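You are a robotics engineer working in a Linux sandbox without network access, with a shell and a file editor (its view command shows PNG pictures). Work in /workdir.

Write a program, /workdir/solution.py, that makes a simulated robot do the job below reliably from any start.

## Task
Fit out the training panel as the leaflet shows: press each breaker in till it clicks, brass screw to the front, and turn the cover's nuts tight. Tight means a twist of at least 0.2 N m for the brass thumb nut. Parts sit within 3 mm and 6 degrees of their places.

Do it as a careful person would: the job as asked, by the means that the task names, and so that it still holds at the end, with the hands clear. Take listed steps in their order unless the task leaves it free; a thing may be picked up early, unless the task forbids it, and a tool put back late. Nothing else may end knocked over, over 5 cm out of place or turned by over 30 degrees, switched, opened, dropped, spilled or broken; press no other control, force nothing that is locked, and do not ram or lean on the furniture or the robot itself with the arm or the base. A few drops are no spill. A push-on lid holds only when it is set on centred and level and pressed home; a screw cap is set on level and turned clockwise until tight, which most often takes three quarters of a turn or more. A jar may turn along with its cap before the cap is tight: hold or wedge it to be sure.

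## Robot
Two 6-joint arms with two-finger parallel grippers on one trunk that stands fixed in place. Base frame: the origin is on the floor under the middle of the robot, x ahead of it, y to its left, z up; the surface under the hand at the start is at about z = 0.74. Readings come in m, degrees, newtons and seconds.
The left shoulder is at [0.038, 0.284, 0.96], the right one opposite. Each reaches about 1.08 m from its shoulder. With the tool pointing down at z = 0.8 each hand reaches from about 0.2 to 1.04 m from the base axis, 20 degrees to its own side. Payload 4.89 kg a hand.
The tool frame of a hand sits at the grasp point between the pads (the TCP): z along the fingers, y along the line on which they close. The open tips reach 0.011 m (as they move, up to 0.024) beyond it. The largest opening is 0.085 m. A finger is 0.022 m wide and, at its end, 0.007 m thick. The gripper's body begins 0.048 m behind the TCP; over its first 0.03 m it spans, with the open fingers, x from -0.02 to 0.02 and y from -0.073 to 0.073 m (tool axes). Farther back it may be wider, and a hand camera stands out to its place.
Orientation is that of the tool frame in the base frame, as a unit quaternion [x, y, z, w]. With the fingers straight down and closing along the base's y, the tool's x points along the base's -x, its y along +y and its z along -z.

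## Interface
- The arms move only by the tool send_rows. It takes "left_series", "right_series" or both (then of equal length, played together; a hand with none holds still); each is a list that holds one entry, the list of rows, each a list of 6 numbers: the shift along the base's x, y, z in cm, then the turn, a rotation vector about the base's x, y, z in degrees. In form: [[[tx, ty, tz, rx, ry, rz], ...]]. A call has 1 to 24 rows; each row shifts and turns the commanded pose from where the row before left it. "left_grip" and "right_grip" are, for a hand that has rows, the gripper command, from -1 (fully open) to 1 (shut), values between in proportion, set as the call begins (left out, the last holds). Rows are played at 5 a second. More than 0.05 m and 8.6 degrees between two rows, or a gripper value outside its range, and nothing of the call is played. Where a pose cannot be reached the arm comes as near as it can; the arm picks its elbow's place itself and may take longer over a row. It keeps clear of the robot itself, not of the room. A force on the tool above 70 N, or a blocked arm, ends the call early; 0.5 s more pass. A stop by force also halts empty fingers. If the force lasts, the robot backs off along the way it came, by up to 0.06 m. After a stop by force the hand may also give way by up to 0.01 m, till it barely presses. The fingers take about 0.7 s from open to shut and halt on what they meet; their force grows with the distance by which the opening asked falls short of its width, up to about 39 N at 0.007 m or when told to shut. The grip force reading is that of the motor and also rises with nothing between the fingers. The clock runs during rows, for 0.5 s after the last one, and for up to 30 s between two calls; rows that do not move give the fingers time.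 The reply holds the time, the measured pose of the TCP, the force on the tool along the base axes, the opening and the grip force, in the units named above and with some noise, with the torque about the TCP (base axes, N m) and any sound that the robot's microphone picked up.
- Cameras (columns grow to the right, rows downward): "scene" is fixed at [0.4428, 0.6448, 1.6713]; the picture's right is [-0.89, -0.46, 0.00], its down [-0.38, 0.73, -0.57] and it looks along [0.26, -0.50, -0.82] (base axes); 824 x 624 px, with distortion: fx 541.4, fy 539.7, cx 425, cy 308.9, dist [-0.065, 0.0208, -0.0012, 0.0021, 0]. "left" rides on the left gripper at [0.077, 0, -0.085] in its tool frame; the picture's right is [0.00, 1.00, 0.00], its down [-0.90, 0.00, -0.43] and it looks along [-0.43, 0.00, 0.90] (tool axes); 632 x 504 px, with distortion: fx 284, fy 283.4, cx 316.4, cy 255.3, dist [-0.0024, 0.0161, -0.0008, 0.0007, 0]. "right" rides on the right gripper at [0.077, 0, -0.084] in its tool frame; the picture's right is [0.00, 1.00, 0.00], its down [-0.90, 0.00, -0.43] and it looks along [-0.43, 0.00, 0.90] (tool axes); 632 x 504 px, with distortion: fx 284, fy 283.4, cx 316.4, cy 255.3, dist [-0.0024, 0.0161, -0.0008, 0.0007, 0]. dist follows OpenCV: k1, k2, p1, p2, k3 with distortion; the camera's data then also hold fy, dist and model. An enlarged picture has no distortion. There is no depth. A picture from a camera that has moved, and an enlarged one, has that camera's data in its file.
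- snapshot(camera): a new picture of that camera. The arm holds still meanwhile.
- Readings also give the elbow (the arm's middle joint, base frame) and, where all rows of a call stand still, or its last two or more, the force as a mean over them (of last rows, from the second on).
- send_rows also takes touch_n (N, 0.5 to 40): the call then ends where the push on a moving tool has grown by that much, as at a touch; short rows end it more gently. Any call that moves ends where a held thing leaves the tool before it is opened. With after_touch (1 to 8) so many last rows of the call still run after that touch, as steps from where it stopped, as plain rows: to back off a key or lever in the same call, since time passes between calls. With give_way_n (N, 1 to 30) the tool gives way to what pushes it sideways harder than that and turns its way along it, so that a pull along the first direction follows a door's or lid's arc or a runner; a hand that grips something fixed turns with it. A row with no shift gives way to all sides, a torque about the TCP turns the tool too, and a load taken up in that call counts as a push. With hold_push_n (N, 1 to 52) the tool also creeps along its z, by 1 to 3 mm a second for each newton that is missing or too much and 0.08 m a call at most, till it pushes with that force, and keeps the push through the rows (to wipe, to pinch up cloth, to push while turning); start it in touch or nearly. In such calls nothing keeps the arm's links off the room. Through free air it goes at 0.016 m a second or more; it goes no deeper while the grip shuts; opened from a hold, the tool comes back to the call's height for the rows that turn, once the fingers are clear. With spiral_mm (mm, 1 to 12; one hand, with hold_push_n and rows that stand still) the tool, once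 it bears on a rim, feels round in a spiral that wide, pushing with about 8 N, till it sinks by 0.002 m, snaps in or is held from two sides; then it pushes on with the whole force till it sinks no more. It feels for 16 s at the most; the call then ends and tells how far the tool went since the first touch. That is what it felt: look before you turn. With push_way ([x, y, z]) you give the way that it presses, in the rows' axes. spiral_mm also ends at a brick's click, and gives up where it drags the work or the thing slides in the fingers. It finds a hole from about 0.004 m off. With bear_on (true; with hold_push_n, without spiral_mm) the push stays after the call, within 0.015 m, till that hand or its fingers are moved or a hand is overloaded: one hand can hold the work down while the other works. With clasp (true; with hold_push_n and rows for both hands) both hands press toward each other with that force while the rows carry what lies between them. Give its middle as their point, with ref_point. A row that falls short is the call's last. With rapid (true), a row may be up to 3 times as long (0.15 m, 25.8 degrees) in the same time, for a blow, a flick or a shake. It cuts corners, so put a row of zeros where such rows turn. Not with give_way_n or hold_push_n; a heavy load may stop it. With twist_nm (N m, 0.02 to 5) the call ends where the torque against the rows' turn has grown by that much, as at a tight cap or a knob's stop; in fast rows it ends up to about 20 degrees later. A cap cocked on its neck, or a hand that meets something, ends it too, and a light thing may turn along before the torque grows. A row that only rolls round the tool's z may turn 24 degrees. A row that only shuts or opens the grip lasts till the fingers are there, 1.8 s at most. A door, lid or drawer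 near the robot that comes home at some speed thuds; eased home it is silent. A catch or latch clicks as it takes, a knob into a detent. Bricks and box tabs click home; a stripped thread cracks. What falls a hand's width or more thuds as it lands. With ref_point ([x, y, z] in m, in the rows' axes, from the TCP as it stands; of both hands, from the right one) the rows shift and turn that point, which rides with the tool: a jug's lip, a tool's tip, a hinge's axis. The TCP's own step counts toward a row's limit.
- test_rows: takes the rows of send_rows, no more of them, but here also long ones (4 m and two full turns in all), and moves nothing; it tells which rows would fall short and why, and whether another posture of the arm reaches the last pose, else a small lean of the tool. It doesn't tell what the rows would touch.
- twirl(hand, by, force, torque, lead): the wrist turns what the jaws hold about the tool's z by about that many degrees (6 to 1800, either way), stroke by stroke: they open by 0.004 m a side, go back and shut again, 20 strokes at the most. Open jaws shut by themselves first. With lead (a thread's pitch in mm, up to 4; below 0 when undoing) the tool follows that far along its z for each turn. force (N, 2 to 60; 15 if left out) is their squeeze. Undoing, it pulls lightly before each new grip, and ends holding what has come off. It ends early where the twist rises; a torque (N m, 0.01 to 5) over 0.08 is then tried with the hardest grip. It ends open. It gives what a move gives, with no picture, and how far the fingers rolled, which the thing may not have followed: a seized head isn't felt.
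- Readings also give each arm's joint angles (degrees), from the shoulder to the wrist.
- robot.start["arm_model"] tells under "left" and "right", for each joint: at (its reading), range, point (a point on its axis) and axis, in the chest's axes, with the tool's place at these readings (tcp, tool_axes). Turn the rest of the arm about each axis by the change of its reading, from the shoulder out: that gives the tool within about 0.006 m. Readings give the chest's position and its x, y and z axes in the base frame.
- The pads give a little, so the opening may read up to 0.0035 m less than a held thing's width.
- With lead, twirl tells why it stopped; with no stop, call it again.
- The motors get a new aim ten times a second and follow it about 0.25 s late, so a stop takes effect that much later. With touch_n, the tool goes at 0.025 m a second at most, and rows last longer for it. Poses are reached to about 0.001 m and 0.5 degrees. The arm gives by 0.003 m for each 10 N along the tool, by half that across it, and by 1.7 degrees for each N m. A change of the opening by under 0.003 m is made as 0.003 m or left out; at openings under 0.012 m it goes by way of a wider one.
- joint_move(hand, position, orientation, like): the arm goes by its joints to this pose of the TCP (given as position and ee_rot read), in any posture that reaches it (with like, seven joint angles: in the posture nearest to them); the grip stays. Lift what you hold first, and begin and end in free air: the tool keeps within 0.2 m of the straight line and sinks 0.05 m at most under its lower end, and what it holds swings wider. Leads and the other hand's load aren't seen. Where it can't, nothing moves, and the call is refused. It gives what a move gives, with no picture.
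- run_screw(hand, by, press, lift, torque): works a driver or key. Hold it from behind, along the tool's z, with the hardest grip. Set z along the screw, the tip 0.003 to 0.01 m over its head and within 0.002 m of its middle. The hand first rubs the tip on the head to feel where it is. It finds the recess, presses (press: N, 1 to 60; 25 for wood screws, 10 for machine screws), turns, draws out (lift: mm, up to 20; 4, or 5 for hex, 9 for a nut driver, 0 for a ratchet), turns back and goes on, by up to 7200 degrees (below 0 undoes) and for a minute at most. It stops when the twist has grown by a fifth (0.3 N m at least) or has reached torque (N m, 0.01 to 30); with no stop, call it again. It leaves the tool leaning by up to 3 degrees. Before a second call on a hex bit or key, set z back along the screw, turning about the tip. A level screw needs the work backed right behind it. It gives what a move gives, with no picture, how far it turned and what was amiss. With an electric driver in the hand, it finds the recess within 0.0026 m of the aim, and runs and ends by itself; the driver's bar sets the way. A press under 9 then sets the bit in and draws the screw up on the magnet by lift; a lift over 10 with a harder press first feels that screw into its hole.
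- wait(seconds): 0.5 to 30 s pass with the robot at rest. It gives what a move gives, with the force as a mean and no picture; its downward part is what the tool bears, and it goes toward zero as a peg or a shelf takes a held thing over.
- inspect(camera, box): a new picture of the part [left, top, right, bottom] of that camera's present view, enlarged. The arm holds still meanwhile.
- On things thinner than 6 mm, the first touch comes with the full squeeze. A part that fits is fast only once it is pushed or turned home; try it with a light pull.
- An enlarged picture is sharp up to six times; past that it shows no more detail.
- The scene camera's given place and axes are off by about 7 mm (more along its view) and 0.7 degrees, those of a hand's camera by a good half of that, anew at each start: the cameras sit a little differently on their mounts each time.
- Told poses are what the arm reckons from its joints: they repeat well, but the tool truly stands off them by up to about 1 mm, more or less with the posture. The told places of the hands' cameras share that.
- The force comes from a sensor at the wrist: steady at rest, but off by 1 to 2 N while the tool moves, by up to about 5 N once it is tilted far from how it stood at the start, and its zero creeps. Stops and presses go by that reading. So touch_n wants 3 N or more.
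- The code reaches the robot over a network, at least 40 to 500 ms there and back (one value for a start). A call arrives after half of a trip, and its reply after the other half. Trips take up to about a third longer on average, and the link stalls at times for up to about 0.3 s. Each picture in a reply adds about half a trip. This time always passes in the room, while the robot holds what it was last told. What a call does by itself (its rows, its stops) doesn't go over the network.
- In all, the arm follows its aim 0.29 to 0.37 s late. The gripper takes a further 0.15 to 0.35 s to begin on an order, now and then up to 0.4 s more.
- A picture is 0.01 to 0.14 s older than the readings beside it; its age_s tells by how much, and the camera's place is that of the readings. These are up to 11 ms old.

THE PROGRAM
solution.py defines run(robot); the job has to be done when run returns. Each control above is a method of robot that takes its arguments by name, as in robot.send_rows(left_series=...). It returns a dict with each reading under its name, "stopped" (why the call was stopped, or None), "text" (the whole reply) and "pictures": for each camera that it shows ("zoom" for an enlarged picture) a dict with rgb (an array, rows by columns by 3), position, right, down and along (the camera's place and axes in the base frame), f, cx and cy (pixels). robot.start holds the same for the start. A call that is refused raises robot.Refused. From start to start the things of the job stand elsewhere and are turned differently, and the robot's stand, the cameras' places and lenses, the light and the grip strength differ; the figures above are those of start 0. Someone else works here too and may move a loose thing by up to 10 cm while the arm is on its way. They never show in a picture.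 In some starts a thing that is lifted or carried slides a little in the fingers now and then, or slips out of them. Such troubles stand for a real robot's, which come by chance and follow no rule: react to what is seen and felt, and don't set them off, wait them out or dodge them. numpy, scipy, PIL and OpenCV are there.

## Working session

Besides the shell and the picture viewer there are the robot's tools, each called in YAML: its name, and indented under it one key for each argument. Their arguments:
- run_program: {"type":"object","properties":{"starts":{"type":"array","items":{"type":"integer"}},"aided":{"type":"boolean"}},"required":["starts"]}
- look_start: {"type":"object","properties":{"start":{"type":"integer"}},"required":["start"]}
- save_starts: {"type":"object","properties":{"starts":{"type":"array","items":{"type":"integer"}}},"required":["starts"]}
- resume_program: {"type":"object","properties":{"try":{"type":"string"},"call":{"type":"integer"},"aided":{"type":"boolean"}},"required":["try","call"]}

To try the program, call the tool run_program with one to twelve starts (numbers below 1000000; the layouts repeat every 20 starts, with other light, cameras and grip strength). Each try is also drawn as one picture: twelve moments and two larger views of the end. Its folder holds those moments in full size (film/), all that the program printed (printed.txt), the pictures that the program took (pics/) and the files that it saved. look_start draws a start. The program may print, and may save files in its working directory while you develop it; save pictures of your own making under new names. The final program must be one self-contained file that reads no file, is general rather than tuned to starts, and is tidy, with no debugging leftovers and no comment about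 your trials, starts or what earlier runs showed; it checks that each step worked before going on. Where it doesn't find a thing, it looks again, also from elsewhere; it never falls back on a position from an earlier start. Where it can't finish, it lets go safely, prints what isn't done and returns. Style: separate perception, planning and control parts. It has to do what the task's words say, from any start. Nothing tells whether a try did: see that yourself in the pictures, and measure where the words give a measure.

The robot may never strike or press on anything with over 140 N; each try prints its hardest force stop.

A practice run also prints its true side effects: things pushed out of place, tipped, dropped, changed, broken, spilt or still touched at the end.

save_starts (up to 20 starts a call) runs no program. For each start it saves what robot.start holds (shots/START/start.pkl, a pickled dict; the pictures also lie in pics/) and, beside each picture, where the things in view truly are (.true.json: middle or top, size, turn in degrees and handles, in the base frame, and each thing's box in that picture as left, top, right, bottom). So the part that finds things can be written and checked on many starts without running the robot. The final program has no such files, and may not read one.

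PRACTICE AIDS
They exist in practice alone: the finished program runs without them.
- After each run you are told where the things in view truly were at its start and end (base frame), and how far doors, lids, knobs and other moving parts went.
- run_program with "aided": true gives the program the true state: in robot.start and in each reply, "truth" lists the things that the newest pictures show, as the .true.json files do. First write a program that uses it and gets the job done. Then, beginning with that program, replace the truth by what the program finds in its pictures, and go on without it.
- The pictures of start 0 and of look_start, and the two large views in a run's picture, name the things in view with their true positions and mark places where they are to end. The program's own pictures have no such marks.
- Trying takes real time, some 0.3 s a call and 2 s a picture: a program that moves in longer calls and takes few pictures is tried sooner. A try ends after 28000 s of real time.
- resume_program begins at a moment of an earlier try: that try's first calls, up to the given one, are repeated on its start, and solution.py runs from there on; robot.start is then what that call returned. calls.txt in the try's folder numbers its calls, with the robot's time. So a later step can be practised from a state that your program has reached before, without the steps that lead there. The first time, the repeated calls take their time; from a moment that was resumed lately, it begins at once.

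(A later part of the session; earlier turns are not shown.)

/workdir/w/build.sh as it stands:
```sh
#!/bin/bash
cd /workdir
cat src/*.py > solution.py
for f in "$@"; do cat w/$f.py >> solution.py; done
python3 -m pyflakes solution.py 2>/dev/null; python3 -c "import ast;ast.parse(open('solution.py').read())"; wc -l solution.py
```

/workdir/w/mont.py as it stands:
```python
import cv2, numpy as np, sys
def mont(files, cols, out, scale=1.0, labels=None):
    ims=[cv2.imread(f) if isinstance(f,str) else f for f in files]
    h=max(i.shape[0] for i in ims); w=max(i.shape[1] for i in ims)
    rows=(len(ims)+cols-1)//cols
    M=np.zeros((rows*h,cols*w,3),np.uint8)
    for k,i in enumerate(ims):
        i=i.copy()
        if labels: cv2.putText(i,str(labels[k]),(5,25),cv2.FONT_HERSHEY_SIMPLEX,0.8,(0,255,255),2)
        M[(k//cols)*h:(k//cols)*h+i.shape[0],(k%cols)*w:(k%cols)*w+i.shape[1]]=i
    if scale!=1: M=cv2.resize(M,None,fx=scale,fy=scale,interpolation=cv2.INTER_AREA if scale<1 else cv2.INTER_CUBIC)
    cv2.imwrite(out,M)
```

```bash
cd /workdir; w/build.sh debug; cat w/dev.py; cat w/layouts.txt | head -40
```

```text
1577 solution.py
import sys,glob,pickle,time,os
sys.path.insert(0,'/workdir/w')
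from mont import mont
for _f in sorted(glob.glob('/workdir/src/*.py')): exec(compile(open(_f).read(),_f,'exec'))
np.set_printoptions(suppress=True,precision=3,linewidth=170)
S8=[0,1,4,5,6,10,13,14,15,16]
NAMES={'training panel':PANEL,'panel leaflet':LEAFLET,'neutral bar':NEUTRAL_BAR,'ground bar':GROUND_BAR,'panel cover':COVER,'main breaker':MAIN,'twenty amp breaker':BREAKERS[0],'fifteen amp breaker':BREAKERS[1],'ground fault breaker':BREAKERS[2],'brass thumb nut':NUT}
def load8(s):
    L,tr,st=pickle.load(open(f'/workdir/runs/008_start{s}/log.pkl','rb'))
    cams={'left':Camera(),'right':Camera()}; V={}
    for tag,d,o in L:
        k,side=tag.split('_'); v=View(o['pictures']['zoom'],cams[side]); v.side=side; V.setdefault(k,[]).append(v)
    for side,c in cams.items(): c.balance([v for v in V['survey'] if v.side==side])
    return V,cams,[t for t in tr if t['name'] in NAMES],st
def overlay(v,things,sc=1.5,flip=True):
    im=cv2.resize(v.rgb[...,::-1],None,fx=sc,fy=sc,interpolation=cv2.INTER_CUBIC)
    for t in things:
        P,D=t.shape.edges(carry(inverse(t.pose),v.eye))
        ok=v.shows(carry(t.pose,P)); P,D=P[ok],D[ok]
        a=(v.project(carry(t.pose,P-D*0.6))+0.5)*sc-0.5; b=(v.project(carry(t.pose,P+D*0.6))+0.5)*sc-0.5
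        for p,q in zip(a,b): cv2.line(im,tuple((p*16).astype(int).tolist()),tuple((q*16).astype(int).tolist()),(255,0,255),1,cv2.LINE_AA,4)
    return im[::-1,::-1].copy() if flip else im
--- 0
   training panel [0.78, 0.126, 0.776] [0.332, 0.16, 0.073] 38.0 0 0.74 
   neutral bar    [0.75, 0.382, 0.762] [0.114, 0.016, 0.026] 0.0 0 0.749 
   ground bar     [0.75, 0.338, 0.762] [0.098, 0.016, 0.026] 0.0 0 0.749 
   panel cover    [0.825, 0.494, 0.774] [0.328, 0.156, 0.033] 0.0 0 0.758 
   main breaker   [0.848, -0.149, 0.783] [0.053, 0.076, 0.068] -89.0 0 0.749 
   twenty amp bre [0.729, -0.188, 0.783] [0.025, 0.076, 0.068] -89.0 0 0.749 
   fifteen amp br [0.851, -0.283, 0.783] [0.025, 0.076, 0.068] -89.0 0 0.749 
   ground fault b [0.834, -0.355, 0.761] [0.025, 0.076, 0.068] -134.0 90 0.749 
   fifteen amp br [0.85, -0.227, 0.783] [0.025, 0.076, 0.068] -89.0 0 0.749 
   twenty amp bre [0.731, -0.292, 0.783] [0.025, 0.076, 0.068] -89.0 0 0.749 
   twenty amp bre [0.749, -0.135, 0.761] [0.025, 0.076, 0.068] -81.0 90 0.749 
   ground fault b [0.73, -0.24, 0.783] [0.025, 0.076, 0.068] -89.0 0 0.749 
   fifteen amp br [0.733, -0.344, 0.783] [0.025, 0.076, 0.068] -89.0 0 0.749 
   brass thumb nu [0.864, 0.345, 0.759] [0.026, 0.026, 0.021] 11.0 0 0.749 
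   brass thumb nu [0.93, 0.36, 0.759] [0.026, 0.026, 0.021] -90.0 0 0.749 
   breaker board  [0.792, -0.238, 0.744] [0.256, 0.26, 0.009] -89.0 0 0.74 
--- 1
   training panel [0.684, 0.116, 0.776] [0.332, 0.16, 0.073] -83.0 0 0.74 
   neutral bar    [0.65, 0.382, 0.762] [0.114, 0.016, 0.026] 0.0 0 0.749 
   ground bar     [0.65, 0.338, 0.762] [0.098, 0.016, 0.026] 0.0 0 0.749 
   panel cover    [0.725, 0.494, 0.774] [0.328, 0.156, 0.033] 0.0 0 0.758 
   main breaker   [0.753, -0.118, 0.783] [0.053, 0.076, 0.068] -90.0 0 0.749 
   twenty amp bre [0.633, -0.154, 0.783] [0.025, 0.076, 0.068] -90.0 0 0.749 
   fifteen amp br [0.743, -0.258, 0.761] [0.025, 0.076, 0.068] -97.0 90 0.749 
   ground fault b [0.753, -0.308, 0.783] [0.025, 0.076, 0.068] -90.0 0 0.749 
   fifteen amp br [0.753, -0.196, 0.783] [0.025, 0.076, 0.068] -90.0 0 0.749 
   twenty amp bre [0.633, -0.258, 0.783] [0.025, 0.076, 0.068] -90.0 0 0.749 
   twenty amp bre [0.633, -0.102, 0.783] [0.025, 0.076, 0.068] -90.0 0 0.749 
   ground fault b [0.633, -0.206, 0.783] [0.025, 0.076, 0.068] -90.0 0 0.749 
   fifteen amp br [0.642, -0.317, 0.761] [0.025, 0.076, 0.068] -93.0 90 0.749 
   brass thumb nu [0.76, 0.36, 0.759] [0.026, 0.026, 0.021] -90.0 0 0.749 
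   brass thumb nu [0.841, 0.365, 0.759] [0.026, 0.026, 0.021] 115.0 0 0.749 
   breaker board  [0.695, -0.206, 0.744] [0.256, 0.26, 0.009] -90.0 0 0.74 
--- 2
   training panel [0.618, 0.06, 0.776] [0.332, 0.16, 0.073] -91.0 0 0.74 
   neutral bar    [0.6, 0.332, 0.762] [0.114, 0.016, 0.026] 0.0 0 0.749 
   ground bar     [0.6, 0.288, 0.762] [0.098, 0.016, 0.026] 0.0 0 0.749 
   panel cover    [0.675, 0.444, 0.774] [0.328, 0.156, 0.033] 0.0 0 0.758 
   main breaker   [0.707, -0.19, 0.783] [0.053, 0.076, 0.068] -90.0 0 0.749 
```

run_program:
  starts: [4]

```text
start 4: the program ran to its end; ended at 876 s after 304 calls; force stops 0; side effects: none; picture: runs/009_start4/film.png
truly, at the start (base frame, m): training panel middle [0.67, -0.008, 0.776], turned -8.0 degrees; neutral bar middle [0.534, 0.234, 0.753], turned -65.0 degrees; ground bar middle [0.651, 0.201, 0.758], turned 161.0 degrees; panel cover middle [0.725, 0.394, 0.774], turned 0.0 degrees; main breaker middle [0.752, -0.25, 0.783], turned -93.0 degrees; twenty amp breaker middle [0.63, -0.279, 0.783], turned -93.0 degrees; fifteen amp breaker middle [0.744, -0.384, 0.783], turned -93.0 degrees; ground fault breaker middle [0.741, -0.44, 0.783], turned -93.0 degrees; fifteen amp breaker middle [0.747, -0.328, 0.783], turned -93.0 degrees; twenty amp breaker middle [0.624, -0.383, 0.783], turned -93.0 degrees; twenty amp breaker middle [0.633, -0.227, 0.783], turned -93.0 degrees; ground fault breaker middle [0.627, -0.331, 0.783], turned -93.0 degrees; fifteen amp breaker middle [0.621, -0.435, 0.783], turned -93.0 degrees; brass thumb nut middle [0.76, 0.26, 0.759], turned -90.0 degrees; brass thumb nut middle [0.83, 0.26, 0.759], turned -90.0 degrees; breaker board middle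 [0.689, -0.334, 0.744], turned -93.0 degrees
truly, at the end (base frame, m): training panel middle [0.67, -0.008, 0.776], turned -8.0 degrees; neutral bar middle [0.517, 0.227, 0.748], turned -65.0 degrees; ground bar middle [0.742, -0.081, 0.761], turned 172.0 degrees; panel cover middle [0.725, 0.394, 0.774], turned 0.0 degrees; main breaker middle [0.752, -0.25, 0.783], turned -93.0 degrees; twenty amp breaker middle [0.63, -0.279, 0.783], turned -93.0 degrees; fifteen amp breaker middle [0.744, -0.384, 0.783], turned -93.0 degrees; ground fault breaker middle [0.741, -0.44, 0.783], turned -93.0 degrees; fifteen amp breaker middle [0.747, -0.328, 0.783], turned -93.0 degrees; twenty amp breaker middle [0.624, -0.383, 0.783], turned -93.0 degrees; twenty amp breaker middle [0.633, -0.227, 0.783], turned -93.0 degrees; ground fault breaker middle [0.627, -0.331, 0.783], turned -93.0 degrees; fifteen amp breaker middle [0.621, -0.435, 0.783], turned -93.0 degrees; brass thumb nut middle [0.76, 0.26, 0.759], turned -90.0 degrees; brass thumb nut middle [0.83, 0.26, 0.759], turned -90.0 degrees; folded blue t-shirt middle [0.504, 0.806, 0.769], turned -89.0 degrees
Looking again: the neutral bar left the fingers.
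Looking again: no way is seen to bring the neutral bar.
Looking again: no way is seen to bring the neutral bar.
Looking again: no way is seen to bring the neutral bar.
Looking again: no way is seen to bring the neutral bar.
Looking again: no way is seen to bring the neutral bar.
Looking again: no way is seen to bring the neutral bar.
Looking again: no way is seen to bring the neutral bar.
Looking again: no way is seen to bring the neutral bar.
Looking again: no way is seen to bring the neutral bar.
Looking again: no way is seen to bring the neutral bar.
Looking again: no way is seen to bring the neutral bar.
Looking again: no way is seen to bring the neutral bar.
Looking again: no way is seen to bring the neutral bar.
Not done: neutral bar, main breaker, red breaker, blue breaker, yellow breaker, blue breaker, red breaker, red breaker, yellow breaker, blue breaker, cover, thumb nut, thumb nut
```

```bash
cd /workdir; head -120 runs/009_start4/log.txt | cut -c1-260; ls runs/009_start4 | head -20
```

```text
   1    3.4     l send_ 13 {} at [ 419.8  519.2 1059.7] F [-0.2 -0.7  0.1] w 85.1   
   2    5.0     r send_ 4 {'right_grip': -1.0} at [ 530.  -359.8 1089.8] F [ 0.3 -0.8  0.1] w 85.1   
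   3    5.0   view 0
   4    7.5     r send_ 8 {'right_grip': -1.0} at [ 779.8 -360.1 1089.4] F [0.2 0.  0.3] w 85.1   
   5    7.5   view 1
   6    9.9     r send_ 8 {'right_grip': -1.0} at [ 779.9  -89.6 1090.5] F [ 0.9 -1.  -0.1] w 85.1   
   7    9.9   view 2
   8   12.4     r send_ 8 {'right_grip': -1.0} at [ 530.1  -90.7 1089.5] F [0.3 0.1 0.5] w 85.1   
   9   12.4   view 3
  10   15.8     r send_ 13 {} at [ 419.3 -520.1 1059.7] F [0.8 0.2 0.2] w 85.1   
  11   17.8     l send_ 6 {'left_grip': -1.0} at [ 530.1  380.4 1089.4] F [-0.6 -0.2 -0.2] w 85.1   
  12   17.8   view 4
  13   20.3     l send_ 8 {'left_grip': -1.0} at [ 780.   380.  1090.2] F [-0.5  0.  -0.3] w 85.1   
  14   20.3   view 5
  15   22.8     l send_ 8 {'left_grip': -1.0} at [ 779.9  109.3 1090.1] F [-0.6  0.1  0. ] w 85.1   
  16   22.8   view 6
  17   25.2     l send_ 8 {'left_grip': -1.0} at [ 530.2  110.6 1090.6] F [-0.1 -0.1  0.2] w 85.1   
  18   25.2   view 7
  18   25.2 detect panel 4.1s [(0.63, [670.0, -7.0, 779.0], -8, 0)]
  19   32.7     l send_ 8 {'left_grip': -1.0} at [-56.5  -8.1 458.8] F [1.4 0.1 0.1] w 85.1   
  20   32.7   view 8
  20   32.7 detect leaflet 2.1s [(0.72, [945.0, -31.0, 878.0], -89, 60)]
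  21   37.1     l send_ 7 {'left_grip': -1.0} at [-68.8  35.7 239.5] F [-0.5 -0.4  0. ] w 85.1   
  22   37.1   view 9
  23   40.3     l send_ 12 {'left_grip': -1.0} at [-35.1 -31.8 228.9] F [0.8 0.6 0.1] w 85.1   
  24   40.3   view 10
  25   43.0     l send_ 9 {'left_grip': -1.0} at [ -2.1  53.1 168.7] F [-0.6 -0.2  0. ] w 85.1   
  26   43.0   view 11
  27   47.5     l send_ 18 {'left_grip': -1.0} at [ 38.  -20.  259.2] F [-0.6  0.5 -0.4] w 85.1   
  28   47.5   view 12
  29   52.0     l send_ 18 {'left_grip': -1.0} at [-44.1 -28.4 168.5] F [-0.4 -0.2  0. ] w 85.1   
  30   52.0   view 13
  31   54.6     l send_ 9 {'left_grip': -1.0} at [  5.6  47.2 228.4] F [-1.1 -0.3 -0.3] w 85.1   
  32   54.6   view 14
  33   58.7     l send_ 16 {} at [-320.1  488.4  316.9] F [-0.4 -0.4 -0.1] w 85.1   
  34   62.3     r send_ 14 {'right_grip': -1.0} at [-58.1 -51.8 239.5] F [ 0.2 -1.8  0.1] w 85.1   
  35   62.3   view 15
  36   65.6     r send_ 12 {'right_grip': -1.0} at [ 17.  -45.  229.1] F [ 1.3 -0.3  0.1] w 85.1   
  37   65.6   view 16
  38   68.2     r send_ 9 {'right_grip': -1.0} at [-49.9  17.  168.6] F [ 1.2 -0.2  0.2] w 85.1   
  39   68.2   view 17
  40   72.7     r send_ 18 {'right_grip': -1.0} at [ 32.4  30.5 258.9] F [-0.1  0.6 -0.3] w 85.1   
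  41   72.7   view 18
  42   77.2     r send_ 18 {'right_grip': -1.0} at [ 11.1 -51.5 168.8] F [ 1.4 -0.6  1. ] w 85.1   
  43   77.2   view 19
  44   79.9     r send_ 9 {'right_grip': -1.0} at [-42.   22.5 228.6] F [0.4 0.5 0.8] w 85.1   
  45   79.9   view 20
  45   79.9 calibrate [669.5  -8.5 740.4] -7.9 (np.float64(0.5580332310900875), 12) [array([-0.6,  0.8,  3. ,  0.3, -0.1,  0.2]), array([ 4.3, -0.6,  4.1,  0. , -0.4, -0.1])]
  46   89.0     r send_ 16 {} at [-176.7 -540.2  320.8] F [0.8 0.7 0.2] w 85.1   
  47   93.5     l send_ 18 {'left_grip': -1.0} at [128.1  -8.3 415.3] F [0.8 0.  0.1] w 85.1   
  48   93.5   view 21
  48   93.5   locate leaflet merit 0.71 share 1.00 moved [ 2.4  0.2 -1.4] [-0.2  1.2 -0.6]
  48   93.5 detect cover 1.3s [(0.92, [724.0, 394.0, 774.0], -180, 0)]
  48   93.5 detect red breaker 5.1s [(0.69, [623.0, -383.0, 783.0], -93, 1), (0.59, [629.0, -279.0, 783.0], -93, 0), (0.57, [633.0, -228.0, 783.0], -93, 0)]
  48   93.5 detect blue breaker 3.1s [(0.58, [620.0, -435.0, 783.0], -94, 0), (0.65, [743.0, -384.0, 785.0], -94, 2), (0.57, [747.0, -328.0, 785.0], -92, 3)]
  48   93.5 detect yellow breaker 3.2s [(0.8, [740.0, -440.0, 784.0], -93, 1), (0.6, [627.0, -331.0, 784.0], -94, 0)]
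  48   93.5 detect main breaker 9.8s [(0.55, [751.0, -250.0, 783.0], -93, 0)]
  48   93.5 detect ground bar 1.4s [(0.59, [650.0, 201.0, 757.0], 161, 14)]
  48   93.5 detect thumb nut 1.4s [(0.9, [759.0, 260.0, 759.0], 4, 0), (0.89, [829.0, 260.0, 760.0], 2, 0)]
  48   93.5 detect neutral bar 1.7s [(0.8, [534.0, 234.0, 752.0], 116, 0)]
  48   93.5 MOVE ('left', 'neutral bar', array([533.8, 233.6, 751.7]), 'tilt', 0, 'grip', 10, 'lean', 0, 'seat', array([-82.,  62.,   8.]))
  49  124.2     l send_ 13 {'left_grip': 0.41} at [-168.   221.   124.8] F [ 0.   0.1 -0.3] w 24.8   
  50  124.2   view 22
  50  124.2   locate neutral bar merit 0.81 share 1.00 moved [ 0.8 -0.   1.6] [ 1.9 -1.1 -0.1]
  51  125.9     l send_ 3 {} at [-165.7  221.7  109.7] F [-0.3 -0.1  0.4] w 24.8   
  52  129.1     l send_ 12 {'touch_n': 7} at [-167.1  221.4   58.8] F [-0.5  0.2  0.2] w 24.8   
  53  130.2     l send_ 2 {} at [-166.1  221.4   59.8] F [-0.6 -0.4  0.2] w 24.8   
  54  131.4     l send_ 2 {} at [-167.2  220.8   59.7] F [ 0.1  0.1 -0.1] w 24.8   
  55  132.5     l send_ 2 {} at [-166.5  220.4   59.8] F [-0.2 -0.1 -0.2] w 24.8   
  56  134.5     l send_ 6 {'touch_n': 7} at [-166.2  221.4   39.8] F [-0.4 -0.2  0.4] w 24.8   
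  57  136.1     l send_ 1 {'left_grip': 1.0} at [-166.2  221.4   40. ] F [-0.5 -0.1  0.8] w 9.9   
  58  137.5 MISHAP ('the neutral bar left the fingers',)
  58  137.5     l send_ 8 {} at [-166.7  221.4   97.6] F [-0.5  0.3 -0.6] w 0.0  stopped in row 5 (left hand): the held thing left the tool; the commanded pose is now the measured one 
  59  140.9     l send_ 13 {} at [-320.3  488.4  320.1] F [ 0.1  0.1 -0.1] w 0.0   
  60  143.1     r send_ 7 {'right_grip': -1.0} at [-136.8 -322.8  349.6] F [ 0.1 -0.4  1.1] w 85.1   
  61  143.1   view 23
  62  145.6     r send_ 8 {'right_grip': -1.0} at [ 112.  -289.   350.4] F [ 0.1 -0.7  0.3] w 85.1   
  63  145.6   view 24
  64  148.1     r send_ 8 {'right_grip': -1.0} at [ 73.9 -22.2 349.8] F [ 0.7 -0.9  0.8] w 85.1   
  65  148.1   view 25
  66  150.5     r send_ 8 {'right_grip': -1.0} at [-173.7  -55.8  349.9] F [ 0.6 -1.3  0.3] w 85.1   
  67  150.5   view 26
  68  154.2     r send_ 14 {} at [-177.8 -540.6  319.8] F [ 1.  -0.3 -0.1] w 85.1   
  69  155.8     l send_ 4 {'left_grip': -1.0} at [-237.4  410.   350. ] F [-0.8  0.4  0.1] w 85.1   
  70  155.8   view 27
  71  158.3     l send_ 8 {'left_grip': -1.0} at [  9.  443.9 349.9] F [-0.5 -0.3 -0.5] w 85.1   
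  72  158.3   view 28
  73  160.7     l send_ 8 {'left_grip': -1.0} at [ 47.1 176.6 349.8] F [-0.1  0.7 -0.1] w 85.1   
  74  160.7   view 29
  75  163.2     l send_ 8 {'left_grip': -1.0} at [-201.8  142.7  349.8] F [ 0.1 -0.1 -0.1] w 85.1   
  76  163.2   view 30
  76  163.2 detect panel 3.9s [(0.76, [669.0, -9.0, 776.0], -8, 0)]
  76  163.2 detect cover 1.0s [(0.85, [724.0, 394.0, 774.0], 0, 0)]
  76  163.2 detect red breaker 3.8s [(0.66, [624.0, -383.0, 783.0], -93, 0), (0.6, [633.0, -227.0, 783.0], -94, 0), (0.51, [630.0, -279.0, 784.0], -93, 0)]
  76  163.2 detect blue breaker 2.2s [(0.67, [748.0, -328.0, 779.0], -93, 1), (0.63, [745.0, -385.0, 778.0], -93, 0), (0.63, [621.0, -435.0, 784.0], -93, 1)]
  76  163.2 detect yellow breaker 2.4s [(0.79, [741.0, -441.0, 780.0], -93, 0), (0.68, [627.0, -331.0, 784.0], -93, 0)]
  76  163.2 detect main breaker 6.7s [(0.5, [752.0, -251.0, 783.0], -93, 0)]
  76  163.2 detect ground bar 1.3s [(0.47, [650.0, 201.0, 757.0], 161, 13)]
  76  163.2 detect thumb nut 1.6s [(0.9, [829.0, 260.0, 759.0], 0, 0), (0.9, [760.0, 260.0, 760.0], 9, 0)]
  76  163.2 detect neutral bar 1.7s [(0.54, [523.0, 213.0, 749.0], 116, 90)]
  76  163.2 MOVE ('left', 'ground bar', array([649.8, 201.4, 757.4]), 'tilt', 13, 'grip', 10, 'lean', 13, 'seat', array([ 82., -62.,   8.]))
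  77  190.3     l send_ 8 {'left_grip': 0.41} at [-44.  180.2 127.4] F [ 0.2  0.3 -0.3] w 25.5   
  78  190.3   view 31
  78  190.3   locate ground bar merit 0.81 share 1.00 moved [ 1.2 -0.4  1.1] [1.  1.1 0.2]
  79  191.9     l send_ 3 {} at [-41.2 181.8 113.8] F [ 0.3  0.  -0.3] w 25.5   
  80  195.1     l send_ 12 {'touch_n': 7} at [-44.  194.4  64.7] F [0.  0.1 0.3] w 25.5   
  81  196.2     l send_ 2 {} at [-44.2 193.1  64.9] F [0. 0. 0.] w 25.5   
  82  197.4     l send_ 2 {} at [-45.  193.9  65.7] F [ 0.1  0.3 -0.2] w 25.5   
  83  198.6     l send_ 2 {} at [-43.7 194.3  64.7] F [ 0.2 -0.1 -0.3] w 25.5   
  84  200.3     l send_ 5 {'touch_n': 7} at [-46.2 198.3  45.6] F [0.2 0.4 0. ] w 25.5   
  85  201.9     l send_ 1 {'left_grip': 1.0} at [-46.2 198.3  45.7] F [0.5 0.  0.1] w 9.9   
  86  204.2     l send_ 8 {} at [-45.6 198.2 146.3] F [ 0.   0.4 -1. ] w 9.9   
  87  207.2     l send_ 11 {} at [ 80.7 -62.1 140.8] F [-0.1  0.4 -0.8] w 9.9   
  88  207.2   view 32
  88  207.2   locate ground bar merit 0.91 share 0.61 moved [ 0.1 -0.8 -0.2] [-0.4  0.   0.1]
  88  207.2   locate panel merit 0.79 share 0.43 moved [0.6 0.1 0.3] [-0.   0.  -0.1]
  89  208.7     l send_ 2 {} at [ 81.4 -61.5 140.2] F [-0.1  0.2 -0.8] w 9.9   
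  90  212.5     l send_ 15 {'touch_n': 7} at [ 81.4 -61.6  71.9] F [-0.3  0.1 -0.9] w 9.9   
  91  212.5   view 33
  91  212.5   locate ground bar merit 0.94 share 0.64 moved [-0.3  0.1  0.1] [-0.6 -0.1  0. ]
calls.txt
film
film.png
log.txt
pics
printed.txt
solution.py
v0.pkl
v1.pkl
v10.pkl
v100.pkl
v101.pkl
v102.pkl
v103.pkl
v104.pkl
v105.pkl
v106.pkl
v107.pkl
v108.pkl
v109.pkl
```

View /workdir/runs/009_start4/film.png

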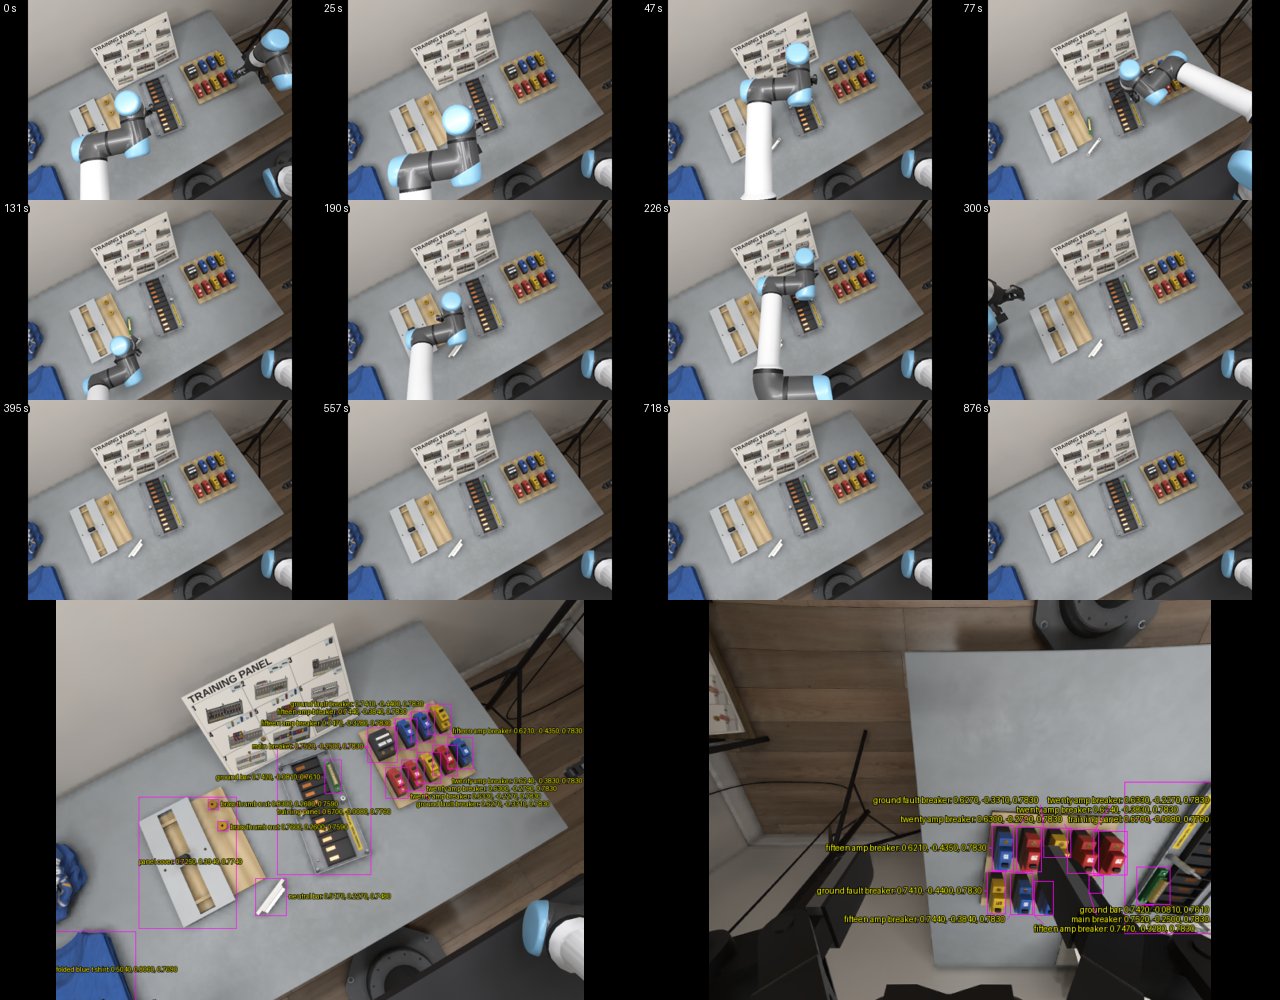

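```bash
cd /workdir; sed -n 120,150p runs/009_start4/log.txt | cut -c1-260; grep -n "detect neutral" runs/009_start4/log.txt; sed -n 55,62p runs/009_start4/calls.txt | cut -c1-300; cat w/t4.py w/mont.py
```

```text
  91  212.5   locate ground bar merit 0.94 share 0.64 moved [-0.3  0.1  0.1] [-0.6 -0.1  0. ]
  91  212.5   locate panel merit 0.73 share 0.27 moved [ 0.2 -0.1  0.2] [0. 0. 0.]
  92  214.0     l send_ 2 {} at [ 81.9 -60.7  71.7] F [-0.5 -0.1 -0.7] w 9.9   
  93  215.1     l send_ 2 {} at [ 80.4 -61.5  71.5] F [-0.4  0.3 -0.8] w 9.9   
  94  216.3     l send_ 2 {} at [ 81.3 -61.7  72.2] F [-0.1  0.2 -1.2] w 9.9   
  95  219.9     l send_ 16 {'touch_n': 6} at [ 81.5 -61.4  49.3] F [ 0.  -0.2  0.4] w 9.9  stopped in row 15 (left hand): the force on the tool changed by as much as was asked; the commanded pose now lies on the row's line, as far along as t 
  96  221.7     l send_ 9 {'touch_n': 10} at [ 81.6 -61.6  49.1] F [-1.  -0.3  1.7] w 9.9  stopped in row 6 (left hand): the force on the tool changed by as much as was asked; the commanded pose now lies on the row's line, as far along as th 
  97  223.0     l send_ 1 {'left_grip': 0.48} at [ 81.4 -61.4  49.1] F [-0.4  0.8 -0.2] w 22.1   
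  98  225.8     l send_ 10 {} at [ 80.7 -61.1 133.6] F [-0.2  0.3 -0.7] w 22.1   
  99  225.8   view 34
  99  225.8   locate panel merit 0.78 share 0.41 moved [-0.1 -0.2 -0.2] [ 0.  0. -0.]
  99  225.8   locate ground bar merit 0.84 share 0.94 moved [-0.2 -0.   0.5] [ 0.1  1.4 -0.2]
  99  225.8 FILLED ground bar
  99  225.8 MOVE None
  99  225.8 MISHAP ('no way is seen to bring the neutral bar',)
 100  230.8     l send_ 19 {} at [-321.3  489.8  319.2] F [ 0.3  0.  -0.1] w 22.1   
 101  232.8     r send_ 6 {'right_grip': -1.0} at [ -44.2 -410.4  368.9] F [ 0.3 -0.9 -0.4] w 85.1   
 102  232.8   view 35
 103  235.2     r send_ 8 {'right_grip': -1.0} at [ 204.3 -376.7  369.4] F [ 0.5 -0.4  0.2] w 85.1   
 104  235.2   view 36
 105  237.7     r send_ 8 {'right_grip': -1.0} at [ 167.6 -109.   370.9] F [ 0.9 -1.2  0.2] w 85.1   
 106  237.7   view 37
 107  240.2     r send_ 8 {'right_grip': -1.0} at [ -81.1 -144.4  369.5] F [ 0.7 -0.5  0.5] w 85.1   
 108  240.2   view 38
 109  243.5     r send_ 12 {} at [-176.7 -540.3  320.1] F [ 1.1  0.2 -0.4] w 85.1   
 110  245.8     l send_ 8 {'left_grip': -1.0} at [-145.8  321.4  369.3] F [-0.6  0.5 -0.5] w 85.1   
 111  245.8   view 39
 112  248.4     l send_ 8 {'left_grip': -1.0} at [102.  356.4 370.2] F [ 0.4  0.2 -0.5] w 85.1   
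 113  248.4   view 40
 114  251.5     l send_ 11 {'left_grip': -1.0} at [-108.4   55.3  370.5] F [-0.2  0.1  0. ] w 85.1   
 115  251.5   view 41
60:  48   93.5 detect neutral bar 1.7s [(0.8, [534.0, 234.0, 752.0], 116, 0)]
100:  76  163.2 detect neutral bar 1.7s [(0.54, [523.0, 213.0, 749.0], 116, 90)]
158: 115  251.5 detect neutral bar 1.6s [(0.54, [523.0, 212.0, 746.0], 116, 90)]
184: 131  305.6 detect neutral bar 1.9s [(0.54, [523.0, 213.0, 748.0], 116, 83)]
212: 149  362.1 detect neutral bar 1.9s [(0.56, [509.0, 242.0, 749.0], 115, 90)]
240: 167  417.7 detect neutral bar 2.0s [(0.55, [510.0, 243.0, 747.0], 115, 83)]
266: 183  470.0 detect neutral bar 1.8s [(0.56, [515.0, 229.0, 746.0], 115, 90)]
292: 199  524.8 detect neutral bar 1.8s [(0.6, [508.0, 243.0, 747.0], 115, 90)]
320: 217  579.2 detect neutral bar 1.7s [(0.56, [509.0, 243.0, 747.0], 115, 85)]
348: 235  634.7 detect neutral bar 1.9s [(0.53, [522.0, 218.0, 745.0], 115, 79)]
374: 251  685.7 detect neutral bar 1.7s [(0.55, [519.0, 220.0, 745.0], 116, 90)]
400: 267  738.9 detect neutral bar 1.8s [(0.52, [523.0, 214.0, 749.0], 116, 82)]
428: 285  792.6 detect neutral bar 1.8s [(0.56, [509.0, 243.0, 747.0], 115, 87)]
456: 303  848.1 detect neutral bar 1.7s [(0.56, [523.0, 215.0, 747.0], 116, 83)]
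55 132.5 s send_rows
56 134.5 s send_rows
57 136.1 s send_rows
58 137.5 s send_rows
59 140.9 s send_rows
60 143.1 s send_rows
61 143.2 s inspect
62 145.6 s send_rows
from dev import *
PARTS={p.name:p for p in NAMES.values()}
def crop(v,things,c,sc=2,n=200):
    im=overlay(v,things,sc,False); c=v.project(c)*sc-n
    return cv2.warpAffine(im,np.array([[1.,0,-c[0]],[0,1,-c[1]]]),(2*n,2*n))
if __name__=='__main__':
  ims=[]
  for s,name in ((5,'neutral bar'),(4,'neutral bar'),(15,'neutral bar'),(13,'blue breaker'),(16,'blue breaker'),(13,'main breaker')):
    V,cams,tr,st=load8(s); K,M=pickle.load(open(f'/tmp/k{s}.pkl','rb'))
    for k in M: cams[k].mount=M[k]
    known=[Thing(PARTS[n],p) for n,p in K]; table=Table(V['survey'],0.74); part=PARTS[name]
    for r in detect(part,1,V['survey'],table,0.746,known):
        t=Thing(part,r.pose); near=best_views(V['survey'],t.middle); print(s,name,r[1:],t.middle,tilt_of(t.pose),len(near)); ims.append(crop(near[0],[t],t.middle))
  ims.append(cv2.imread('o13.png')[1008:1008+330,1264:1264+330]); ims.append(cv2.imread('o0.png')[1008:1008+330,1264:1264+330])
  mont(ims,4,'a.png')
import cv2, numpy as np, sys
def mont(files, cols, out, scale=1.0, labels=None):
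    ims=[cv2.imread(f) if isinstance(f,str) else f for f in files]
    h=max(i.shape[0] for i in ims); w=max(i.shape[1] for i in ims)
    rows=(len(ims)+cols-1)//cols
    M=np.zeros((rows*h,cols*w,3),np.uint8)
    for k,i in enumerate(ims):
        i=i.copy()
        if labels: cv2.putText(i,str(labels[k]),(5,25),cv2.FONT_HERSHEY_SIMPLEX,0.8,(0,255,255),2)
        M[(k//cols)*h:(k//cols)*h+i.shape[0],(k%cols)*w:(k%cols)*w+i.shape[1]]=i
    if scale!=1: M=cv2.resize(M,None,fx=scale,fy=scale,interpolation=cv2.INTER_AREA if scale<1 else cv2.INTER_CUBIC)
    cv2.imwrite(out,M)
```

```bash
cd /workdir; echo "Job.MOST_MISHAPS = 3" >> w/debug.py; w/build.sh debug
```

```text
1578 solution.py
```

run_program:
  starts: [2,7,8,11]

```text
start 2: the program ran to its end; ended at 896 s after 430 calls; force stops 0; side effects: none; picture: runs/010_start2/film.png
truly, at the start (base frame, m): training panel middle [0.618, 0.06, 0.776], turned -91.0 degrees; neutral bar middle [0.6, 0.332, 0.762], turned 0.0 degrees; ground bar middle [0.6, 0.288, 0.762], turned 0.0 degrees; panel cover middle [0.675, 0.444, 0.774], turned 0.0 degrees; main breaker middle [0.707, -0.19, 0.783], turned -90.0 degrees; twenty amp breaker middle [0.587, -0.227, 0.783], turned -90.0 degrees; fifteen amp breaker middle [0.708, -0.324, 0.783], turned -90.0 degrees; ground fault breaker middle [0.708, -0.38, 0.783], turned -90.0 degrees; fifteen amp breaker middle [0.707, -0.268, 0.783], turned -90.0 degrees; twenty amp breaker middle [0.588, -0.331, 0.783], turned -90.0 degrees; twenty amp breaker middle [0.587, -0.175, 0.783], turned -90.0 degrees; ground fault breaker middle [0.588, -0.279, 0.783], turned -90.0 degrees; fifteen amp breaker middle [0.605, -0.389, 0.761], turned 179.0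 degrees; brass thumb nut middle [0.693, 0.295, 0.759], turned 123.0 degrees; brass thumb nut middle [0.78, 0.31, 0.759], turned -90.0 degrees; breaker board middle [0.65, -0.278, 0.744], turned -90.0 degrees
truly, at the end (base frame, m): training panel middle [0.618, 0.06, 0.776], turned -91.0 degrees; neutral bar middle [0.681, 0.141, 0.761], turned -91.0 degrees; ground bar middle [0.555, -0.02, 0.761], turned -91.0 degrees; panel cover middle [0.619, 0.06, 0.812], turned -91.0 degrees; main breaker middle [0.62, 0.186, 0.784], turned -91.0 degrees; twenty amp breaker middle [0.619, 0.144, 0.784], turned -91.0 degrees; fifteen amp breaker middle [0.617, 0.032, 0.784], turned -91.0 degrees; ground fault breaker middle [0.616, -0.052, 0.784], turned -91.0 degrees; fifteen amp breaker middle [0.619, 0.116, 0.784], turned -91.0 degrees; twenty amp breaker middle [0.616, -0.024, 0.784], turned -91.0 degrees; twenty amp breaker middle [0.617, 0.004, 0.784], turned -91.0 degrees; ground fault breaker middle [0.618, 0.088, 0.784], turned -91.0 degrees; fifteen amp breaker middle [0.616, -0.08, 0.784], turned -91.0 degrees; brass thumb nut middle [0.693, 0.295, 0.759], turned 123.0 degrees; brass thumb nut middle [0.78, 0.31, 0.759], turned -90.0 degrees; cover board middle [0.675, 0.396, 0.749], turned -90.0 degrees
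Looking again: the panel is not where it was.
Looking again: the panel is not to be seen.
Looking again: the panel is not to be seen.
Not done: cover, thumb nut, thumb nut

start 7: the program ran to its end; ended at 1120 s after 422 calls; force stops 0; side effects: none; picture: runs/010_start7/film.png
truly, at the start (base frame, m): training panel middle [0.641, -0.017, 0.776], turned 3.0 degrees; neutral bar middle [0.644, 0.222, 0.762], turned 6.0 degrees; ground bar middle [0.618, 0.158, 0.762], turned 4.0 degrees; panel cover middle [0.707, 0.341, 0.774], turned 6.0 degrees; main breaker middle [0.76, -0.272, 0.783], turned -96.0 degrees; twenty amp breaker middle [0.637, -0.294, 0.783], turned -96.0 degrees; fifteen amp breaker middle [0.745, -0.405, 0.783], turned -96.0 degrees; ground fault breaker middle [0.739, -0.461, 0.783], turned -96.0 degrees; fifteen amp breaker middle [0.752, -0.349, 0.783], turned -96.0 degrees; twenty amp breaker middle [0.625, -0.398, 0.783], turned -96.0 degrees; twenty amp breaker middle [0.643, -0.243, 0.783], turned -96.0 degrees; ground fault breaker middle [0.631, -0.346, 0.783], turned -96.0 degrees; fifteen amp breaker middle [0.62, -0.449, 0.783], turned -96.0 degrees; brass thumb nut middle [0.756, 0.211, 0.759], turned -84.0 degrees; brass thumb nut middle [0.825, 0.218, 0.759], turned -84.0 degrees; breaker board middle [0.693, -0.353, 0.744], turned -96.0 degrees
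truly, at the end (base frame, m): training panel middle [0.641, -0.017, 0.776], turned 3.0 degrees; neutral bar middle [0.555, 0.04, 0.761], turned 4.0 degrees; ground bar middle [0.727, -0.074, 0.761], turned 4.0 degrees; panel cover middle [0.642, -0.018, 0.812], turned 3.0 degrees; main breaker middle [0.515, -0.025, 0.784], turned 3.0 degrees; twenty amp breaker middle [0.725, -0.012, 0.784], turned 4.0 degrees; fifteen amp breaker middle [0.669, -0.016, 0.784], turned 3.0 degrees; ground fault breaker middle [0.613, -0.019, 0.784], turned 3.0 degrees; fifteen amp breaker middle [0.781, -0.009, 0.784], turned 4.0 degrees; twenty amp breaker middle [0.557, -0.022, 0.784], turned 3.0 degrees; twenty amp breaker middle [0.697, -0.014, 0.784], turned 3.0 degrees; ground fault breaker middle [0.753, -0.011, 0.784], turned 3.0 degrees; fifteen amp breaker middle [0.585, -0.021, 0.784], turned 3.0 degrees; brass thumb nut middle [0.645, -0.079, 0.809], turned -101.0 degrees; brass thumb nut middle [0.637, 0.045, 0.809], turned -114.0 degrees; folded blue t-shirt middle [0.503, 0.756, 0.769], turned -89.0 degrees
Looking again: no way is seen to bring the neutral bar.
The panel is fitted out.

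start 8: the program ran to its end; ended at 750 s after 395 calls; force stops 0; side effects: none; picture: runs/010_start8/film.png
truly, at the start (base frame, m): training panel middle [0.7, 0.062, 0.776], turned -95.0 degrees; neutral bar middle [0.65, 0.332, 0.762], turned 0.0 degrees; ground bar middle [0.522, 0.257, 0.753], turned 96.0 degrees; panel cover middle [0.725, 0.444, 0.774], turned 0.0 degrees; main breaker middle [0.753, -0.168, 0.783], turned -90.0 degrees; twenty amp breaker middle [0.633, -0.204, 0.783], turned -90.0 degrees; fifteen amp breaker middle [0.753, -0.302, 0.783], turned -90.0 degrees; ground fault breaker middle [0.753, -0.358, 0.783], turned -90.0 degrees; fifteen amp breaker middle [0.753, -0.246, 0.783], turned -90.0 degrees; twenty amp breaker middle [0.633, -0.308, 0.783], turned -90.0 degrees; twenty amp breaker middle [0.633, -0.152, 0.783], turned -90.0 degrees; ground fault breaker middle [0.633, -0.256, 0.783], turned -90.0 degrees; fifteen amp breaker middle [0.633, -0.36, 0.783], turned -90.0 degrees; brass thumb nut middle [0.748, 0.308, 0.759], turned -99.0 degrees; brass thumb nut middle [0.83, 0.31, 0.759], turned -90.0 degrees; breaker board middle [0.695, -0.256, 0.744], turned -90.0 degrees
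truly, at the end (base frame, m): training panel middle [0.7, 0.062, 0.776], turned -95.0 degrees; neutral bar middle [0.768, 0.14, 0.761], turned -94.0 degrees; ground bar middle [0.632, -0.015, 0.761], turned 85.0 degrees; panel cover middle [0.7, 0.062, 0.812], turned -95.0 degrees; main breaker middle [0.71, 0.188, 0.784], turned -94.0 degrees; twenty amp breaker middle [0.696, 0.007, 0.784], turned -95.0 degrees; fifteen amp breaker middle [0.698, 0.034, 0.784], turned -94.0 degrees; ground fault breaker middle [0.691, -0.049, 0.784], turned -95.0 degrees; fifteen amp breaker middle [0.704, 0.118, 0.784], turned -95.0 degrees; twenty amp breaker middle [0.693, -0.021, 0.784], turned -94.0 degrees; twenty amp breaker middle [0.707, 0.146, 0.784], turned -95.0 degrees; ground fault breaker middle [0.702, 0.09, 0.784], turned -94.0 degrees; fifteen amp breaker middle [0.689, -0.077, 0.784], turned -94.0 degrees; brass thumb nut middle [0.748, 0.308, 0.759], turned -99.0 degrees; brass thumb nut middle [0.83, 0.31, 0.759], turned -90.0 degrees
Looking again: the red breaker left the fingers.
Looking again: the panel is not where it was.
Looking again: the panel is not to be seen.
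Not done: cover, thumb nut, thumb nut

start 11: the program ran to its end; ended at 844 s after 428 calls; force stops 0; side effects: none; picture: runs/010_start11/film.png
truly, at the start (base frame, m): training panel middle [0.768, 0.028, 0.776], turned -88.0 degrees; neutral bar middle [0.7, 0.282, 0.762], turned 0.0 degrees; ground bar middle [0.7, 0.238, 0.762], turned 0.0 degrees; panel cover middle [0.775, 0.394, 0.774], turned 0.0 degrees; main breaker middle [0.8, -0.254, 0.783], turned -91.0 degrees; twenty amp breaker middle [0.679, -0.288, 0.783], turned -91.0 degrees; fifteen amp breaker middle [0.798, -0.388, 0.783], turned -91.0 degrees; ground fault breaker middle [0.797, -0.444, 0.783], turned -91.0 degrees; fifteen amp breaker middle [0.799, -0.332, 0.783], turned -91.0 degrees; twenty amp breaker middle [0.678, -0.392, 0.783], turned -91.0 degrees; twenty amp breaker middle [0.68, -0.236, 0.783], turned -91.0 degrees; ground fault breaker middle [0.678, -0.34, 0.783], turned -91.0 degrees; fifteen amp breaker middle [0.677, -0.444, 0.783], turned -91.0 degrees; brass thumb nut middle [0.797, 0.244, 0.759], turned 85.0 degrees; brass thumb nut middle [0.874, 0.24, 0.759], turned 179.0 degrees; breaker board middle [0.74, -0.341, 0.744], turned -91.0 degrees
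truly, at the end (base frame, m): training panel middle [0.768, 0.028, 0.776], turned -88.0 degrees; neutral bar middle [0.828, 0.112, 0.761], turned -88.0 degrees; ground bar middle [0.709, -0.055, 0.761], turned -88.0 degrees; panel cover middle [0.769, 0.028, 0.812], turned -89.0 degrees; main breaker middle [0.764, 0.154, 0.784], turned -88.0 degrees; twenty amp breaker middle [0.77, -0.028, 0.784], turned -88.0 degrees; fifteen amp breaker middle [0.772, -0.112, 0.784], turned -88.0 degrees; ground fault breaker middle [0.772, -0.084, 0.784], turned -88.0 degrees; fifteen amp breaker middle [0.766, 0.084, 0.784], turned -88.0 degrees; twenty amp breaker middle [0.771, -0.056, 0.784], turned -88.0 degrees; twenty amp breaker middle [0.766, 0.112, 0.784], turned -88.0 degrees; ground fault breaker middle [0.767, 0.056, 0.784], turned -88.0 degrees; fifteen amp breaker middle [0.769, 0.0, 0.784], turned -88.0 degrees; brass thumb nut middle [0.797, 0.244, 0.759], turned 85.0 degrees; brass thumb nut middle [0.874, 0.24, 0.759], turned 179.0 degrees
Looking again: the panel is not where it was.
Looking again: the panel is not to be seen.
Looking again: the panel is not to be seen.
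Not done: cover, thumb nut, thumb nut
```

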